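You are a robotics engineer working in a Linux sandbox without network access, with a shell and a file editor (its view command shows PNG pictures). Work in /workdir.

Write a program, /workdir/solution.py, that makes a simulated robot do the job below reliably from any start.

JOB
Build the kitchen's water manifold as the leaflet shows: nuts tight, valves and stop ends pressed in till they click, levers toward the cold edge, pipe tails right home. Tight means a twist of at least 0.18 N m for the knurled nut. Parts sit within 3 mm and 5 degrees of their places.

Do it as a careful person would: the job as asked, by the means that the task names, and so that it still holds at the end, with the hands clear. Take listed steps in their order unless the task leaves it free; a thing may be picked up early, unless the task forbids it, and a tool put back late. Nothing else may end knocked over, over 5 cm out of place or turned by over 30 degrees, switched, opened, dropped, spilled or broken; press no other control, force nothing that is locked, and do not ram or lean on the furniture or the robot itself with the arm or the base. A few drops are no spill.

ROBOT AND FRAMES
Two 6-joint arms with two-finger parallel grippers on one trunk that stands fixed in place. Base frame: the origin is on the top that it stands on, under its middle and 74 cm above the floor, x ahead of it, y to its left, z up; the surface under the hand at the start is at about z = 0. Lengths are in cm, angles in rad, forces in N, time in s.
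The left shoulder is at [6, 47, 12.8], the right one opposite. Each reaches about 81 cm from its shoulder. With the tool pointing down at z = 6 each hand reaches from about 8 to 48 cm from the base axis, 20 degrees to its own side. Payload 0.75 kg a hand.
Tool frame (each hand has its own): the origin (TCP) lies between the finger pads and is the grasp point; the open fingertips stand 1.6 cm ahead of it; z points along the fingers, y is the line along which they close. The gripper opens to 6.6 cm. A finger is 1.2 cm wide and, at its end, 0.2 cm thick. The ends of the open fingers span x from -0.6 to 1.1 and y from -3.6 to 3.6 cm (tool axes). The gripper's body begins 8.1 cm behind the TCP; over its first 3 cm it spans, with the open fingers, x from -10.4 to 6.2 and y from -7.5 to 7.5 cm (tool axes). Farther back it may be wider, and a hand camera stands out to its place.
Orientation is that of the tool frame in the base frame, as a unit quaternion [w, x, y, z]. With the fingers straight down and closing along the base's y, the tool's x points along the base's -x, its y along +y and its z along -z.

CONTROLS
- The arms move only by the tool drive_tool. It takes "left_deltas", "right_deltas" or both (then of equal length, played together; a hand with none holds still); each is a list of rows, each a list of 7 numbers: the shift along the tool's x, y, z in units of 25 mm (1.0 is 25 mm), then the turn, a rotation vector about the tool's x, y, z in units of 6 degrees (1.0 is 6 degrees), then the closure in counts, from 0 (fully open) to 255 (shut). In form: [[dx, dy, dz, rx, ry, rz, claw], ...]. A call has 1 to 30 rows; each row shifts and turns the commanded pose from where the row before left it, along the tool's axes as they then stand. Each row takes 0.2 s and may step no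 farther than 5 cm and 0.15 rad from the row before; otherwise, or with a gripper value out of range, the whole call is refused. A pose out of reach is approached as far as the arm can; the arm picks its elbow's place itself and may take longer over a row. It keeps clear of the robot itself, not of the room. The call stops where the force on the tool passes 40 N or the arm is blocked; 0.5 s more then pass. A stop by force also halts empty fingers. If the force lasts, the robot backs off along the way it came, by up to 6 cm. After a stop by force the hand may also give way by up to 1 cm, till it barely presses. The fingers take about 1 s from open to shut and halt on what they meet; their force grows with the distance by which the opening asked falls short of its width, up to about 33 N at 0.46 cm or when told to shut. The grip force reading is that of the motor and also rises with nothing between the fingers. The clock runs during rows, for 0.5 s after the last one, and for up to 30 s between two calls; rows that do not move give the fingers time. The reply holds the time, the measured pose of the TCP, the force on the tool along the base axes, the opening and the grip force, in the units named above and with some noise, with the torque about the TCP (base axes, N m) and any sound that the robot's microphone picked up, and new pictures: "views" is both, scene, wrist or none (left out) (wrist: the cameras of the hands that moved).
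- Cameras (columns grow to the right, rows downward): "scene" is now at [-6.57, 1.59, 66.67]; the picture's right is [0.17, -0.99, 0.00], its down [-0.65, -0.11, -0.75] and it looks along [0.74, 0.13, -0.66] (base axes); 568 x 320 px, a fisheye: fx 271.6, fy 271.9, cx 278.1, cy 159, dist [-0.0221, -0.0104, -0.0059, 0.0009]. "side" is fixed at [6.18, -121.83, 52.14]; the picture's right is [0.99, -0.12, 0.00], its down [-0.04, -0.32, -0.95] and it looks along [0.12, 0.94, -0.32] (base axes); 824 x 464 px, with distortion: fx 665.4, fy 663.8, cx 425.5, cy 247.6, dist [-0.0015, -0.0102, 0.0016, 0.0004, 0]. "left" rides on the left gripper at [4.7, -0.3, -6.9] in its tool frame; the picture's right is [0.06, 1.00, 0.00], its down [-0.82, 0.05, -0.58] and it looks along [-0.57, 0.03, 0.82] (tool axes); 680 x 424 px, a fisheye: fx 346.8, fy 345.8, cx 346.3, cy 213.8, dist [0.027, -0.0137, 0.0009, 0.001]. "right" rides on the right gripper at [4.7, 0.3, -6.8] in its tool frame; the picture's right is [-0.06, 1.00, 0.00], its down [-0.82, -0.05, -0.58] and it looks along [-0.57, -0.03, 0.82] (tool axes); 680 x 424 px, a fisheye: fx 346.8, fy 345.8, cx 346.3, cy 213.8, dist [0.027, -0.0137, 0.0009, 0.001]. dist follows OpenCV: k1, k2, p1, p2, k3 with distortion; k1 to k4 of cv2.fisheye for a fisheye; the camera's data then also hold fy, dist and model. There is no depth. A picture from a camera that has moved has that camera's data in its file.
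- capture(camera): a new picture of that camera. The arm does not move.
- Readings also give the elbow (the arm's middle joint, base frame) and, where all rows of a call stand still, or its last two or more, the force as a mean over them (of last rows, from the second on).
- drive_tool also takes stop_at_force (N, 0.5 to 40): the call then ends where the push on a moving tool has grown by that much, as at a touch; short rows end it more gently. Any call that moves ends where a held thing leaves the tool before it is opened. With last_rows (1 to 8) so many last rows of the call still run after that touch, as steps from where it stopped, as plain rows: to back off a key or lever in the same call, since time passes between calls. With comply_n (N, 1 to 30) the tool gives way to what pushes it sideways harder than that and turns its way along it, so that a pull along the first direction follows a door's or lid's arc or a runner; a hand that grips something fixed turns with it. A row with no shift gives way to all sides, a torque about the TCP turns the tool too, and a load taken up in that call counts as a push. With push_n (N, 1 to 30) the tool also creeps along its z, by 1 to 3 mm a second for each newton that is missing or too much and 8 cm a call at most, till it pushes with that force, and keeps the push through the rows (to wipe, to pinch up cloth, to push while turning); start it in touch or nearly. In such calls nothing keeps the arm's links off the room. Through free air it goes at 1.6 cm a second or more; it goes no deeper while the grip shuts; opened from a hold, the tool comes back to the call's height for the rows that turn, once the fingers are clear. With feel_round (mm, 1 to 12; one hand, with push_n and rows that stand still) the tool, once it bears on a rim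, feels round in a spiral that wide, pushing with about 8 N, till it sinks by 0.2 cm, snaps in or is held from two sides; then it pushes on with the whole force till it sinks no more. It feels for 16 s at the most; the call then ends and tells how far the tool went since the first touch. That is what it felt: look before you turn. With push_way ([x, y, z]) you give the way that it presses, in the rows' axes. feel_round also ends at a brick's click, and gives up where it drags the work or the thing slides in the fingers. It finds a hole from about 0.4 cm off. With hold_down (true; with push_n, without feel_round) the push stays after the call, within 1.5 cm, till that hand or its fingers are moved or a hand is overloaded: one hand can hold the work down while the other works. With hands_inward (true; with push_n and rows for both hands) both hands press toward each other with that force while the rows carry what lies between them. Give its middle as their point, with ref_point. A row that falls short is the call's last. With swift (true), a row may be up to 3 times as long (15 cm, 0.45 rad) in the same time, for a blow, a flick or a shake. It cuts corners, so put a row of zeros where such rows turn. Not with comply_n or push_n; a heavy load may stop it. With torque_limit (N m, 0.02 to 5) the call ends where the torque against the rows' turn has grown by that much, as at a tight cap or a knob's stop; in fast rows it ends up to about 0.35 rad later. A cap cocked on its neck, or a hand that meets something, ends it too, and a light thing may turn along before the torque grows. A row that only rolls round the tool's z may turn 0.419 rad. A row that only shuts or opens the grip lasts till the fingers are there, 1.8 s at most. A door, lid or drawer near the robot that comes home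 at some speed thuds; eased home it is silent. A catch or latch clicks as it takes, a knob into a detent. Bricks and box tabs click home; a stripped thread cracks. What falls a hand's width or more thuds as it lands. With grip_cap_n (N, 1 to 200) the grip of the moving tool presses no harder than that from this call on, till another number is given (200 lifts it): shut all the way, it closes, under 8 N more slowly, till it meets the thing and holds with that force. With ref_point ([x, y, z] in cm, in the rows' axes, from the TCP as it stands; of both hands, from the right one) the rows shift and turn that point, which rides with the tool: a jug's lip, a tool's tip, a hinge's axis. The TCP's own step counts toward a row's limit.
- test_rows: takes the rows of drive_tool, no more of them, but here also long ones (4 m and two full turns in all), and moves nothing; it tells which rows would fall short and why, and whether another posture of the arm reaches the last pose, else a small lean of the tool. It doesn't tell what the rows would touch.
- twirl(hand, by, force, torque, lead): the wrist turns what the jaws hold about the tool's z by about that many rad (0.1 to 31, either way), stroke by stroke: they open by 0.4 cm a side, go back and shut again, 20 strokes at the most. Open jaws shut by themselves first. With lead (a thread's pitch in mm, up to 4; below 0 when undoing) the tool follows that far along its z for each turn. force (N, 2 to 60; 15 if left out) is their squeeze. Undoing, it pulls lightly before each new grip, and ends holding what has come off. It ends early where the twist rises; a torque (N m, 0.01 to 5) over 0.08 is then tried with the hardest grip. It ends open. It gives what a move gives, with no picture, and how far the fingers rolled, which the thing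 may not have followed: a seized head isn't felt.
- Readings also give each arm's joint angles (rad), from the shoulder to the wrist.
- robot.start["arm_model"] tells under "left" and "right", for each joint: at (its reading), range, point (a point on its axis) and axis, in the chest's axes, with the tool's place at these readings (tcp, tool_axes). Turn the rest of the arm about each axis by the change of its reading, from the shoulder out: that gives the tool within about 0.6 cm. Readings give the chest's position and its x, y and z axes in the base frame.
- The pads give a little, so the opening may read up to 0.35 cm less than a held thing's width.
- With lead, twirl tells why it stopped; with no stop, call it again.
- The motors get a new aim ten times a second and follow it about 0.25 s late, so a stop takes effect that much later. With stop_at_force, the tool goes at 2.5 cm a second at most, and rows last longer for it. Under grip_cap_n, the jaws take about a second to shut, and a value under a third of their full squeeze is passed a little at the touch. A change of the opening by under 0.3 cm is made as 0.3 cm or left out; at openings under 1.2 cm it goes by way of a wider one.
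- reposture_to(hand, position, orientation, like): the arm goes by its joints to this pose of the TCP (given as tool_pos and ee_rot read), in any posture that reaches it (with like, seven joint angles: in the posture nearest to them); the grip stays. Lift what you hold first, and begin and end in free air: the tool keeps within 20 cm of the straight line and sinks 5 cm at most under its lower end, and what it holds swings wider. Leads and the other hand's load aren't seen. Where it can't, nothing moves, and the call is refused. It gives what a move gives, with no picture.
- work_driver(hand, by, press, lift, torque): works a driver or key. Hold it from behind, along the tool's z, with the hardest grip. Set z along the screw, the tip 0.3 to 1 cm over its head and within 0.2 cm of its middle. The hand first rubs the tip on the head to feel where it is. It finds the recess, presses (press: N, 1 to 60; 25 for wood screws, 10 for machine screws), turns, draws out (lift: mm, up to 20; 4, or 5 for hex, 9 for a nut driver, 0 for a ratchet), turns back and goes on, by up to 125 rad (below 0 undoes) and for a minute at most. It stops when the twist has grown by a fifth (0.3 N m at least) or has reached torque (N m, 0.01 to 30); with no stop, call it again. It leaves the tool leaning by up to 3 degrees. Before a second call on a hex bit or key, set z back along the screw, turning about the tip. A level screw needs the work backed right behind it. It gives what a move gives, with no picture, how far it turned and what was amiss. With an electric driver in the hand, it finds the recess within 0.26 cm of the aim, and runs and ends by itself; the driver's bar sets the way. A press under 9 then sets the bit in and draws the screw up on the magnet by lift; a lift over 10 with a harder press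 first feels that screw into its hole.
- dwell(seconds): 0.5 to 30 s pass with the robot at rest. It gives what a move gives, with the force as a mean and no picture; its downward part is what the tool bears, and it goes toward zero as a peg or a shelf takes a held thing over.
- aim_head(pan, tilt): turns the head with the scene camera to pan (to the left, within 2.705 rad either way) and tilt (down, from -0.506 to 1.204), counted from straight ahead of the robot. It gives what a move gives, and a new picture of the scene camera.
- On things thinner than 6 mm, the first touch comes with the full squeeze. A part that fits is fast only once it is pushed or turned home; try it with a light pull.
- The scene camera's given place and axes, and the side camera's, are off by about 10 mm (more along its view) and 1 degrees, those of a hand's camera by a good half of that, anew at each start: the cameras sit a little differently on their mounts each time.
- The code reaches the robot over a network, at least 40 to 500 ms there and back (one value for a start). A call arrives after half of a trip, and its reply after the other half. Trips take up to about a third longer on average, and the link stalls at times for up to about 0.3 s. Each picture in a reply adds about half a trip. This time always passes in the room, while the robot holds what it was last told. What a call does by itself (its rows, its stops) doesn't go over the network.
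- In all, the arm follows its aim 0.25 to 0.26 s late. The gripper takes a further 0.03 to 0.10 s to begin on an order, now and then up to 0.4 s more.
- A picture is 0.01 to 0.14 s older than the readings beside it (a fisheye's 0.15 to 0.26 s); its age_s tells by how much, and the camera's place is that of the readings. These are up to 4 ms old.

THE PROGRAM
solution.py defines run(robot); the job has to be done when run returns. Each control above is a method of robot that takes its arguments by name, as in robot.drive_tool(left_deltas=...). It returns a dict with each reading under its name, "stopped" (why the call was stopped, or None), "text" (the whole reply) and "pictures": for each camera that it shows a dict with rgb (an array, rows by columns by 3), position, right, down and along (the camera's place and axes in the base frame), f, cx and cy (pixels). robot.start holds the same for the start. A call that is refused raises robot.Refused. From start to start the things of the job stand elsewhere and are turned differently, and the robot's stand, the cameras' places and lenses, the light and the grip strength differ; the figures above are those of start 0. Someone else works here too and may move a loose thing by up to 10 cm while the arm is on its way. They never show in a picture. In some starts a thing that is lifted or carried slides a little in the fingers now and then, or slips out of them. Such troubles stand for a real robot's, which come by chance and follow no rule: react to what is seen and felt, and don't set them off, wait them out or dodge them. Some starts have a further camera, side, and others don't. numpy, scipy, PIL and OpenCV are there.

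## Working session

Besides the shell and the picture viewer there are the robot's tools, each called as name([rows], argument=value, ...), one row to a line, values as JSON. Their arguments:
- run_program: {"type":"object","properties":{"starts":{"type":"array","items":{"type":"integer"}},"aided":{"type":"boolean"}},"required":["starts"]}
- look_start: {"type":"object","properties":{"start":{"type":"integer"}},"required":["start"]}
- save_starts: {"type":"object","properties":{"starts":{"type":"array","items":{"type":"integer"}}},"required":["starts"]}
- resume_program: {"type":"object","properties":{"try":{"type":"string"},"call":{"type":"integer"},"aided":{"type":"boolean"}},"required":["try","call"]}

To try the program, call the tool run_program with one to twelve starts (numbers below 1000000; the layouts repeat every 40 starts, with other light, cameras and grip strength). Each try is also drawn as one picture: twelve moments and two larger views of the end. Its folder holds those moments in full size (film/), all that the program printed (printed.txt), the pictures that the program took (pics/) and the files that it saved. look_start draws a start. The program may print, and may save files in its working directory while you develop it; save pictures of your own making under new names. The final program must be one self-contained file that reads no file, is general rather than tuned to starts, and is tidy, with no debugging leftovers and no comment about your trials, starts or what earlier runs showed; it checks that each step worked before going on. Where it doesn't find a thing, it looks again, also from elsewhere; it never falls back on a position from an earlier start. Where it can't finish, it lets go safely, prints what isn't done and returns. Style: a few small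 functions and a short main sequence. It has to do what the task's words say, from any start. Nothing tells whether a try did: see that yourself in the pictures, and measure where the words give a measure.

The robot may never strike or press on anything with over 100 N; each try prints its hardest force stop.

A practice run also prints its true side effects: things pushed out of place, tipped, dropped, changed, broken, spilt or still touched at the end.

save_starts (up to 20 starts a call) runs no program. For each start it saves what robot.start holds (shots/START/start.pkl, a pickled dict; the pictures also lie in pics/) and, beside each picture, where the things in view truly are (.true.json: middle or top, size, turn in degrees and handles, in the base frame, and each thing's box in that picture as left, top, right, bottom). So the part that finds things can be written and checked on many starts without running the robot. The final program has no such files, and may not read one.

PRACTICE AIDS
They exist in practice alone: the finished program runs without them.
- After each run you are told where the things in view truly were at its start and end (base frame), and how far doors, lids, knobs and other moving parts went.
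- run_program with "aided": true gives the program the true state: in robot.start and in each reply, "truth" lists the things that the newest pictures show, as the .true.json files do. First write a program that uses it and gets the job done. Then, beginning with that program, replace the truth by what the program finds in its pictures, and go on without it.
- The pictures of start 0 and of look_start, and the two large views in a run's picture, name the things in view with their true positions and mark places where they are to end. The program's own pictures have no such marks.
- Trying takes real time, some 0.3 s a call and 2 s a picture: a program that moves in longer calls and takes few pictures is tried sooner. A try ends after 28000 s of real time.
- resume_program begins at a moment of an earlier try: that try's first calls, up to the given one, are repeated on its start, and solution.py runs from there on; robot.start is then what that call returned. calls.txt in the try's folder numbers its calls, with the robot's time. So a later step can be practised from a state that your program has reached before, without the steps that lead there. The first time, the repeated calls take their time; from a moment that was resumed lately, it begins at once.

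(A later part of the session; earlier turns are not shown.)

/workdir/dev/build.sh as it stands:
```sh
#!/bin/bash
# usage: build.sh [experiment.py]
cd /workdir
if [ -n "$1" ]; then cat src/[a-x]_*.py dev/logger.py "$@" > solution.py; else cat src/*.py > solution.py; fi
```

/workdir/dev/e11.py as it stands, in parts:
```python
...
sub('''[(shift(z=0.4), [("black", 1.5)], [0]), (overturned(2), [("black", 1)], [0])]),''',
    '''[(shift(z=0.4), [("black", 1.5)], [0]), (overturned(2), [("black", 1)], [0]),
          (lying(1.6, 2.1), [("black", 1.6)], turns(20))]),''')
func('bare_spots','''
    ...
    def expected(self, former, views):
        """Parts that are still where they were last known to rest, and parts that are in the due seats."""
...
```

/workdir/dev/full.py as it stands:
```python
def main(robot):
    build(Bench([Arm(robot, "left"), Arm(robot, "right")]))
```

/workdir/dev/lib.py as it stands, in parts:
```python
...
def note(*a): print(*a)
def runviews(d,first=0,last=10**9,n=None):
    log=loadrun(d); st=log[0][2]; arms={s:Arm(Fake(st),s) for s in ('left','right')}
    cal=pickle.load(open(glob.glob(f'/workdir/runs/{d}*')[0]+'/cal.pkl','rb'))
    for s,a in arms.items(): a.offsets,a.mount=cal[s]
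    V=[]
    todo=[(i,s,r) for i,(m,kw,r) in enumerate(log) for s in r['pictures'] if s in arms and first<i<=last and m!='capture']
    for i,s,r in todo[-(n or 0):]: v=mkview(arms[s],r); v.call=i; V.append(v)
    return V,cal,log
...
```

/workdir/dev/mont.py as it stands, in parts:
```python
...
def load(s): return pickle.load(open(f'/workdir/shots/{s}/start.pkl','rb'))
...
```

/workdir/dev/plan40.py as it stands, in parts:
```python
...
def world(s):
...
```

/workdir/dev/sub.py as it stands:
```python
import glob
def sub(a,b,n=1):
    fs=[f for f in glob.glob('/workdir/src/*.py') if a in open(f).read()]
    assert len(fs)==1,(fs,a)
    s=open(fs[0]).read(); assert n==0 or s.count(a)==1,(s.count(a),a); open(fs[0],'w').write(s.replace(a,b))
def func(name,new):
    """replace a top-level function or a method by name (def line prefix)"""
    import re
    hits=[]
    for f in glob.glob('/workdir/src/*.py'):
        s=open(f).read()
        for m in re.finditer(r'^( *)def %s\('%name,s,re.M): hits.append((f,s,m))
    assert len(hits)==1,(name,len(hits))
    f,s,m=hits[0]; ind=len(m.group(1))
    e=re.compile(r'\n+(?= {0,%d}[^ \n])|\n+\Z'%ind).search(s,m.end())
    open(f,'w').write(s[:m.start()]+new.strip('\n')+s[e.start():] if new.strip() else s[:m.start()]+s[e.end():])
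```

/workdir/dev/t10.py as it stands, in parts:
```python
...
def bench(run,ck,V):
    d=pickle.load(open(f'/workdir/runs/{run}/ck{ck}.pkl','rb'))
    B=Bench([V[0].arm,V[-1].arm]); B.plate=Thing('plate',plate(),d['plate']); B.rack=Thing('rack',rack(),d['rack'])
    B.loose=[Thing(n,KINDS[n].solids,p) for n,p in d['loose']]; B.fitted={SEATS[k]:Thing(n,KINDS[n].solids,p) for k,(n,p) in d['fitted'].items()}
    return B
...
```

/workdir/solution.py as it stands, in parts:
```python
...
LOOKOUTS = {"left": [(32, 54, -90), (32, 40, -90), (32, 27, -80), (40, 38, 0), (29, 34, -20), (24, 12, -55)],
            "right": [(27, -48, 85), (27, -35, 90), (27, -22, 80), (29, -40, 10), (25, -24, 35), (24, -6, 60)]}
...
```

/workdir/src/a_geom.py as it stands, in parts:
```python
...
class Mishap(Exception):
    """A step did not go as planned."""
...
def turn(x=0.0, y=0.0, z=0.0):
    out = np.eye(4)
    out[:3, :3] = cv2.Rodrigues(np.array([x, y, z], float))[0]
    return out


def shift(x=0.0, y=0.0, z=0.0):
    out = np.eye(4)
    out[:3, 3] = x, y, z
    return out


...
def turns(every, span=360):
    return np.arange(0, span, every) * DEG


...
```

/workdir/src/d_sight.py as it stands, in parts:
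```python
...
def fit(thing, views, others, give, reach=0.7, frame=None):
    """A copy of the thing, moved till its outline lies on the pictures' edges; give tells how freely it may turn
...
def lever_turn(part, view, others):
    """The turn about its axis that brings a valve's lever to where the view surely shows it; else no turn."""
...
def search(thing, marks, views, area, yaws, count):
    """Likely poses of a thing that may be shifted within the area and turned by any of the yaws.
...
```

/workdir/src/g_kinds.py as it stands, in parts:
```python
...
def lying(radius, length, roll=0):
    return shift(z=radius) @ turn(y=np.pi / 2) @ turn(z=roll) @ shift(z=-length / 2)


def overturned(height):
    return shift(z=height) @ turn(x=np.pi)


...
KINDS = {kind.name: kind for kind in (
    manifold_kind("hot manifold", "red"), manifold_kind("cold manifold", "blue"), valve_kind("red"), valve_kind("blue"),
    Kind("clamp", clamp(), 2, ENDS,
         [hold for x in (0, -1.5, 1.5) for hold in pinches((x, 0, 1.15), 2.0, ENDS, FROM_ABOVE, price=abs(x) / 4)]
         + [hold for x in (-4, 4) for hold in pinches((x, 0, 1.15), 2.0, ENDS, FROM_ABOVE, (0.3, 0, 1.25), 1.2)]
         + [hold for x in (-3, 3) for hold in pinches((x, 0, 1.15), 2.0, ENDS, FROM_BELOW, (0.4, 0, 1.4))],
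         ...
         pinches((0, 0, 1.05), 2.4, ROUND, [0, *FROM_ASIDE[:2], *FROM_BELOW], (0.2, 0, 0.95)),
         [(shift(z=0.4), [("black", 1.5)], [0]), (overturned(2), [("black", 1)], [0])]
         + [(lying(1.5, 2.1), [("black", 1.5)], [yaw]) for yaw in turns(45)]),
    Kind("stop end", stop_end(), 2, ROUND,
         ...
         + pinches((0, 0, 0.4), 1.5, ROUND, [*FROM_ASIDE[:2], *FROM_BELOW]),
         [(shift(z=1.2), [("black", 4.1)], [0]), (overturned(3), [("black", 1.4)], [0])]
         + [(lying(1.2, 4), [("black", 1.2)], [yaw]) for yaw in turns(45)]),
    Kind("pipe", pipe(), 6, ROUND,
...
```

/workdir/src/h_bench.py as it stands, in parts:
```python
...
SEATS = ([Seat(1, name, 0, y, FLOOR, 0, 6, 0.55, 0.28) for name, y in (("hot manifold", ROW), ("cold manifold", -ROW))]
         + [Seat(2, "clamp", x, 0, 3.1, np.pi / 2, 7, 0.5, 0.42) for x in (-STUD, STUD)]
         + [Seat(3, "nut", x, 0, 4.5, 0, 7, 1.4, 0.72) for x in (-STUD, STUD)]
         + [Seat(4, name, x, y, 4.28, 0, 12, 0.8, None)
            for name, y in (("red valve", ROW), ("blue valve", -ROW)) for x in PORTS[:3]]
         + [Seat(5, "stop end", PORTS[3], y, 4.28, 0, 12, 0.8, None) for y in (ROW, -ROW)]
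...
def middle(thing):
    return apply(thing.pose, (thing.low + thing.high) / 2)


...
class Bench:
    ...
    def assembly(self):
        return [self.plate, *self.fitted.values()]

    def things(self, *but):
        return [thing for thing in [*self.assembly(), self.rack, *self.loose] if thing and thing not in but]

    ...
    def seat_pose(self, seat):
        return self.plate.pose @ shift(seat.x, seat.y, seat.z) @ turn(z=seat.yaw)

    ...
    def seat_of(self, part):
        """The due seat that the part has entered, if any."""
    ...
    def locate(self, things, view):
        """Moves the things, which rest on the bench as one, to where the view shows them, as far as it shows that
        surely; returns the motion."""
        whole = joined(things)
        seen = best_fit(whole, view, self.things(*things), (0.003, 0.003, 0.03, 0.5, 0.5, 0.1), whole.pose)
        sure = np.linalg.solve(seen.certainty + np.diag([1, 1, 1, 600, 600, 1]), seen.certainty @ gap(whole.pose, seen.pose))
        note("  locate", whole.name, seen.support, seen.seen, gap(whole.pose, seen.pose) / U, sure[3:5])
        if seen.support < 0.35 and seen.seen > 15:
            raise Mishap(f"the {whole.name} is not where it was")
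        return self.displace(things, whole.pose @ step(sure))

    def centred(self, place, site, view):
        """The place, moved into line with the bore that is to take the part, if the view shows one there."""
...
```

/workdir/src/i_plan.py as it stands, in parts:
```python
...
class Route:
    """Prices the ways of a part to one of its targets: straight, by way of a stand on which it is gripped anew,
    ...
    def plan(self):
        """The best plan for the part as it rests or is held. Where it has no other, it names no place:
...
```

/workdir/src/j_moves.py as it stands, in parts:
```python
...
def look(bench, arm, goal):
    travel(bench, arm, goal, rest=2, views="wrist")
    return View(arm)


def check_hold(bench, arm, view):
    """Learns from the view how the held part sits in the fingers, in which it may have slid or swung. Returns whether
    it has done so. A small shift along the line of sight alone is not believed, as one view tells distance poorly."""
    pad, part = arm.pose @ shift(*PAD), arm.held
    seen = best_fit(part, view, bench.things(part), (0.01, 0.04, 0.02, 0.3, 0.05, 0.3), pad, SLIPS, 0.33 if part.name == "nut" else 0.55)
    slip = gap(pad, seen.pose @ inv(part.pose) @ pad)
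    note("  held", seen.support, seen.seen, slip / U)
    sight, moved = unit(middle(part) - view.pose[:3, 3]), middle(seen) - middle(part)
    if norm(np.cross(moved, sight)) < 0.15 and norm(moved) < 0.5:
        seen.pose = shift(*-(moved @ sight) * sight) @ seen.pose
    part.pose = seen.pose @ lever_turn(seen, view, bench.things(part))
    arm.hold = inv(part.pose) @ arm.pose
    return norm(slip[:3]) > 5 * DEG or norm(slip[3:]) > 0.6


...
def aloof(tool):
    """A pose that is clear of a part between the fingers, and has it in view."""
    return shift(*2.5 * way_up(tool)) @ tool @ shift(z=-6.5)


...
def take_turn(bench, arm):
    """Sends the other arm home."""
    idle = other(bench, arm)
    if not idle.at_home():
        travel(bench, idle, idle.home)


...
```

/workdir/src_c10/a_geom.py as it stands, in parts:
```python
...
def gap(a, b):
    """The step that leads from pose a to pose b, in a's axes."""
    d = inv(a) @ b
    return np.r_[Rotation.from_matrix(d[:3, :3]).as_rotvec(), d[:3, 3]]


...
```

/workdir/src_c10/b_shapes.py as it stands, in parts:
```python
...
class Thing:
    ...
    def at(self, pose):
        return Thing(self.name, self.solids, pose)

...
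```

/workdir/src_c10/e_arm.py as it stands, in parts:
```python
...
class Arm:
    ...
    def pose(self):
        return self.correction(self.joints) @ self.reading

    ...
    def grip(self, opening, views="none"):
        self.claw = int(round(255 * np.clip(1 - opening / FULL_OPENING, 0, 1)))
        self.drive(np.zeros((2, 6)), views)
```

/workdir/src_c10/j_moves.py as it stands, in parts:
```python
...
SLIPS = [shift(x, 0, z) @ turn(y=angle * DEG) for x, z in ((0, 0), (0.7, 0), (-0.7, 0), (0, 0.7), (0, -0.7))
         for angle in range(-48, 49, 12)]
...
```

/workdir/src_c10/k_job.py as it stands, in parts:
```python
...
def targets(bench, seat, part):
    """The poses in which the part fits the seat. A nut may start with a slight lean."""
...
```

```bash
cd /workdir/dev; python - <<'EOF'
from sub import *
sub('''[(shift(z=0.4), [("black", 1.5)], [0]), (overturned(2), [("black", 1)], [0])]
         + [(lying(1.5, 2.1), [("black", 1.5)], [yaw]) for yaw in turns(45)]),''','''[(shift(z=0.4), [("black", 1.5)], [0]), (overturned(2), [("black", 1)], [0]),
          (lying(1.5, 2.1), [("black", 1.5)], turns(20))]),''')
sub('''[(shift(z=1.2), [("black", 4.1)], [0]), (overturned(3), [("black", 1.4)], [0])]
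         + [(lying(1.2, 4), [("black", 1.2)], [yaw]) for yaw in turns(45)]),''','''[(shift(z=1.2), [("black", 4.1)], [0]), (overturned(3), [("black", 1.4)], [0]),
          (lying(1.2, 4), [("black", 1.2)], turns(20))]),''')
func('best_fit','''
def best_fit(thing, view, others, give, frame, poses=(), enough=0):
    """The better of a wide and a narrow fit. Where its support is not enough, the thing is also sought at the poses."""
    def attempt(pose, reach=0.7):
        return fit(thing.at(pose), [view], others, give, reach, frame)

    near = max((attempt(thing.pose, reach) for reach in (0.7, 0.25)), key=lambda seen: seen.support)
    far = max(map(attempt, poses), key=lambda seen: seen.support) if near.support < enough else near
    return far if far.support > near.support + 0.08 and far.seen > near.seen / 2 else near
''')
sub('''    seen = best_fit(part, view, bench.things(part), (0.01, 0.04, 0.02, 0.3, 0.05, 0.3), pad, SLIPS, 0.33 if part.name == "nut" else 0.55)
''','''    seen = best_fit(part, view, bench.things(part), (0.01, 0.04, 0.02, 0.3, 0.05, 0.3), pad,
                    pad @ SLIPS @ inv(pad) @ part.pose, 0.33 if part.name == "nut" else 0.55)
''')
func('spot','''
def lookalikes(part):
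    """Poses in which a part may truly rest when it seems from afar to rest as it does, and the support that rules them out."""
    if part.name in ("nut", "stop end"):
        spins = [np.eye(4), turn(x=np.pi), *(turn(z=yaw) @ turn(y=np.pi / 2) for yaw in turns(30))]
        return [shift(*middle(part) + (x, y, 0)) @ spin @ shift(z=-part.high[2] / 2)
                for spin in spins for x, y in product((-0.4, 0.4), repeat=2)], 0.7
    poses = [part.pose @ shift(x) for x in np.arange(-part.high[0], part.high[0] + 0.1, 1.2)]
    return poses + [part.pose @ overturned(2.3)] * (part.name == "clamp"), 0.88


def spot(bench, arm, part, hold):
    """Looks at the part from where the hand is about to take it, and learns how it truly rests."""
    take_turn(bench, arm)
    arm.grip(hold["width"] + 2.5)
    view, seat = look(bench, arm, aloof(part.pose @ hold["pose"])), bench.seat_of(part)
    seen = best_fit(part, view, bench.things(part), (0.03, 0.03, 0.01 if seat else 0.2, 0.6, 0.6, 0.12),
                    shift(*middle(part)), *() if seat else lookalikes(part))
    note("  spot", part.name, seen.support, seen.seen, gap(shift(*middle(part)), seen.pose @ inv(part.pose) @ shift(*middle(part))) / U)
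    if seen.support < 0.42 or norm(middle(seen) - middle(part)) > 1.5:
        raise Mishap(f"the {part.name} is not where it was")
    part.pose = seen.pose if seat else seen.pose @ lever_turn(seen, view, bench.things(part))
''')
EOF
export OMP_NUM_THREADS=1; timeout 300 python - <<'EOF'
from t42 import *
c=[int(l.split()[0]) for l in open('/workdir/runs/030_start125/notes.txt') if 'spot nut' in l]
kind=KINDS['nut']
for k in c[1:7]:
    v=runviews('030_start125',k-1,k)[0][0]; g=Thing('nut',kind.solids,shift(42.9,19.6,.4)); t0=time.time()
    f=best_fit(g,v,[],(0.03,0.03,0.2,0.6,0.6,0.12),shift(*middle(g)),*lookalikes(g)); print(round(f.support,2),f.pose[:3,2],middle(f),time.time()-t0)
# plan for a lying nut
import plan40; lib.note=lambda *a:None
for s in 5,3,8:
    B=plan40.world(s); B.loose=[t for t in B.loose if t.name not in('hot manifold','cold manifold','clamp')]
    for seat in SEATS[:4]: B.fitted[seat]=Thing(seat.name,KINDS[seat.name].solids,B.seat_pose(seat))
    for name,P in (('nut',shift(40,25)@turn(z=1)@lying(1.245,2.1)),('nut',shift(35,35)@overturned(2.4)),('stop end',shift(20,-5)@lying(1.2,4))):
        part=[t for t in B.loose if t.name==name][0]; part.pose=P; seat=[x for x in SEATS if x.name==name][0]; t0=time.time()
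        r=Route(B,part,targets(B,seat,part)).plan(); print(s,name,round(float(r[0]),1),len(r)>1 and (r[1].side,r[3] is None,r[4] is not None),'%.0fs'%(time.time()-t0))
EOF
```

```text
0.87 [ 0.15 -0.99 -0.  ] [43.62 19.33  1.25] 1.3452868461608887
0.83 [ 0.13 -0.99 -0.01] [43.62 19.31  1.24] 1.3411343097686768
0.82 [ 0.15 -0.99 -0.  ] [43.65 19.3   1.24] 1.3313045501708984
0.8 [ 0.13 -0.99  0.  ] [43.64 19.33  1.24] 1.3307504653930664
0.83 [ 0.14 -0.99 -0.  ] [43.63 19.27  1.24] 1.3433401584625244
0.82 [ 0.15 -0.99 -0.  ] [43.65 19.33  1.25] 1.3907513618469238
5 nut 2.8 ('left', False, True) 1s
5 nut 2.8 ('left', False, True) 1s
5 stop end 3.5 ('left', False, True) 1s
3 nut 4.8 ('left', False, True) 1s
3 nut 4.8 ('left', False, True) 1s
3 stop end 3.0 ('left', False, True) 1s
8 nut 4.8 ('left', False, True) 0s
8 nut 4.9 ('left', False, True) 1s
8 stop end inf False 0s
```

```bash
cd /workdir/dev; export OMP_NUM_THREADS=1; timeout 550 python plan40.py $(seq 0 2 39) > ../out/s1.txt 2>&1 & cd /workdir/dev; timeout 550 python plan40.py $(seq 1 2 39) > ../out/s2.txt 2>&1; wait; cat ../out/s1.txt ../out/s2.txt | grep -v '^\[' | sort -n | python3 -c "
import sys,re
for l in sys.stdin:
    w=l.split(); print(w[0],' '.join(x for x in w[2:] if re.search('[HL]|FAIL',x) or float(re.search(r':([\d.]+)',x)[1])>4.5), '| S',sum('S' in x for x in w[2:]))"
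```

```text
0 blu:3.2rHl0 | S 2
1 blu:3.8rHl0 | S 2
2 red:3.2lHr0 blu:7.1rHl0 | S 0
3 blu:4.1rHl8 | S 2
4 blu:3.7rHl8 | S 0
5 blu:2.6rHl0 | S 0
6 blu:3.9rHl8 sto:4.7rSl24 | S 1
7 blu:2.9rHl0 | S 6
8 red:3.0lHr8 blu:3.6rHl0 | S 1
9 blu:3.8rHl8 | S 2
10 blu:4.8rHl0 | S 2
11 blu:3.3rHl8 | S 2
12 blu:2.8rHl0 | S 1
13 blu:2.8rHl0 | S 3
14 blu:2.8rHl0 | S 1
15 blu:2.9rHl0 | S 1
16 blu:4.4rHl0 | S 0
17 blu:5.3rHl8 | S 2
18 blu:4.2rHl8 | S 3
19 blu:3.7rHl0 | S 0
20 blu:2.8rHl0 | S 0
21 blu:3.7rHl8 | S 0
22 blu:3.6rHl8 | S 0
23 blu:3.1rHl8 | S 0
24 blu:3.9rHl0 | S 0
25 blu:4.0rHl8 | S 0
26 blu:3.8rHl8 | S 2
27 blu:4.5rHl8 | S 0
28 blu:4.4rHl0 | S 0
29 cla:2.8lHr0 blu:3.8rHl8 | S 1
30 blu:3.2rHl0 | S 0
31 blu:6.0rHl32 | S 2
32  | S 0
33 blu:3.8rHl8 | S 1
34 hot:10.1lSl0 blu:3.9rHl8 | S 1
35 blu:3.2rHl0 | S 3
36 blu:2.8rHl0 | S 0
37 blu:4.8rHl0 | S 3
38 blu:3.5rHl0 | S 0
39 blu:3.9rHl8 | S 0
```

```bash
cd /workdir/dev; cat > t47.py <<'EOF'
from t42 import *
last=[]
lib.note=lambda *a:last.append(a)
rows=[]
for run in sys.argv[1:]:
    L=open(f'/workdir/runs/{run}/notes.txt').read().splitlines(); ck=None; held=[]
    for l in L:
        w=l.split()
        if w[1]=='checkpoint': ck=int(w[0]); held=[]
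        if w[1]=='plan': held=[]
        if w[1]=='held': held.append(int(w[0]))
        m=re.match(r'\d+ RESULT (red valve|blue valve|stop end) (\S+) (\S+) \S+ \d+ \[(.*)\]',l)
        if m and len(held)>=2:
            seat=[s for s in SEATS if s[1:4]==(m[1],float(m[2]),float(m[3]))][0]; res=np.array(m[4].split(),float)[3:5]; out=[]
            d=pickle.load(open(f'/workdir/runs/{run}/ck{ck}.pkl','rb'))
            for c in held[:2]:
                V=runviews(run,c-1,c)[0]
                if not V: continue
                v=V[0]; B=bench(run,ck,[v]); 
                part=Thing(seat.name,KINDS[seat.name].solids,v.tool@shift(.3,0,.9)@turn(y=np.pi)@shift(z=-(2.35 if 'stop' in seat.name else 4.4))); B.loose=[part]
                try: B.locate(B.assembly(),v)
                except Mishap: continue
                P=B.seat_pose(seat); last.clear(); Q=B.centred(P,B.assembly(),v)
                if last: out.append('%.2f/%d %s'%(last[-1][1],last[-1][2],gap(P,Q)[3:5].round(2)))
            print(run[-3:],seat.name[:4],seat.x,seat.y,v.arm.side[0],'res',res,' | '.join(out),flush=True); held=[]
EOF
export OMP_NUM_THREADS=1; timeout 500 python t47.py 030_start131 030_start140 030_start149 030_start132
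```

```text
131 red  -2.4 4.0 r res [ 0.06 -0.26] 0.58/7 [0. 0.] | 0.60/40 [0. 0.]
131 blue -7.2 -4.0 r res [ 0.06 -0.11] 0.56/36 [ 0. -0.] | 0.62/42 [ 0.05 -0.  ]
131 red  2.4 4.0 r res [ 0.14 -0.3 ] 0.83/24 [-0.06  0.  ] | 0.57/30 [-0. -0.]
131 blue -2.4 -4.0 r res [ 0.09 -0.06] 0.55/37 [-0. -0.] | 0.55/35 [-0. -0.]
131 blue 2.4 -4.0 l res [-0.01  0.15] 0.73/36 [0.06 0.  ] | 0.00/0 [ 0. -0.]
131 red  -7.2 4.0 l res [-0.28  0.08] 0.77/17 [ 0.   -0.22] | 0.69/49 [-0.03 -0.01]
131 stop 7.2 4.0 r res [-0.05 -0.08] 0.87/41 [-0.05 -0.04] | 0.69/30 [-0.2   0.05]
131 stop 7.2 -4.0 r res [ 0.01 -0.  ] 0.71/40 [-0.04  0.01] | 0.50/31 [0. 0.]
140 red  2.4 4.0 r res [ 0.03 -0.07] 0.38/8 [0. 0.] | 0.41/32 [0. 0.]
140 red  -2.4 4.0 r res [-0.06 -0.12] 0.82/29 [-0.05  0.04] | 0.00/0 [0. 0.]
140 red  -7.2 4.0 r res [0.01 0.  ] 0.85/29 [0.06 0.01] | 0.00/0 [ 0. -0.]
140 blue 2.4 -4.0 r res [ 0.07 -0.16] 0.52/39 [ 0. -0.] | 0.51/30 [0. 0.]
140 blue -2.4 -4.0 r res [-0.04 -0.09] 0.89/39 [0. 0.] | 0.59/24 [0. 0.]
140 blue -7.2 -4.0 l res [-0.05  0.01] 0.86/38 [ 0.11 -0.01] | 0.55/26 [ 0. -0.]
140 stop 7.2 4.0 r res [ 0.04 -0.06] 0.44/4 [0. 0.] | 0.62/45 [ 0.06 -0.01]
140 stop 7.2 -4.0 r res [-0.04 -0.03] 0.82/45 [ 0.01 -0.03] | 0.61/28 [ 0.02 -0.04]
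149 red  -7.2 4.0 r res [ 0.09 -0.15] 0.84/32 [-0.04  0.04] | 0.56/31 [0. 0.]
149 red  -2.4 4.0 r res [ 0.13 -0.18] 0.83/31 [-0.03  0.06] | 0.73/25 [-0.07  0.08]
149 blue -7.2 -4.0 r res [0.01 0.02] 0.56/36 [0. 0.] | 0.63/22 [0.07 0.02]
149 red  2.4 4.0 r res [0.04 0.03] 0.80/36 [-0.  0.] | 0.56/20 [0. 0.]
149 blue -2.4 -4.0 r res [-0.02  0.01] 0.82/34 [-0.05  0.03] | 0.76/24 [-0.04  0.02]
149 blue 2.4 -4.0 l res [-0.17 -0.32] 0.52/37 [0. 0.] | 0.46/32 [-0. -0.]
149 stop 7.2 4.0 r res [-0.07 -0.03] 0.84/39 [ 0.01 -0.01] | 0.71/30 [-0.05  0.04]
149 stop 7.2 -4.0 r res [-0.03 -0.06] 0.85/42 [-0.02 -0.  ] | 0.63/25 [-0.17 -0.1 ]
132 red  2.4 4.0 l res [-0.09 -0.08] 0.82/23 [ 0.05 -0.03] | 0.58/31 [-0.  0.]
132 red  -2.4 4.0 r res [-0.09 -0.14] 0.78/27 [ 0.04 -0.  ] | 0.67/37 [ 0.05 -0.02]
132 red  -7.2 4.0 r res [-0.02 -0.12] 0.88/37 [0.06 0.  ] | 0.71/33 [ 0.14 -0.02]
132 blue 2.4 -4.0 r res [0.03 0.07] 0.78/40 [0.08 0.03] | 0.63/22 [0.04 0.03]
132 blue -2.4 -4.0 r res [-0.01 -0.  ] 0.74/41 [0.06 0.03] | 0.59/27 [ 0. -0.]
132 blue -7.2 -4.0 l res [0.05 0.06] 0.84/32 [0.09 0.01] | 0.63/14 [0.11 0.05]
132 stop 7.2 4.0 l res [ 0.01 -0.02] 0.88/44 [ 0.03 -0.03] | 0.78/18 [ 0.01 -0.03]
132 stop 7.2 -4.0 r res [-0.06  0.06] 0.62/45 [0.01 0.02] | 0.71/43 [0.   0.02]
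```

```bash
cd /workdir
dev/build.sh dev/full.py; python -m pyflakes solution.py 2>/dev/null | head; python -c "import ast;ast.parse(open('solution.py').read())"
```

```text
(no output)
```

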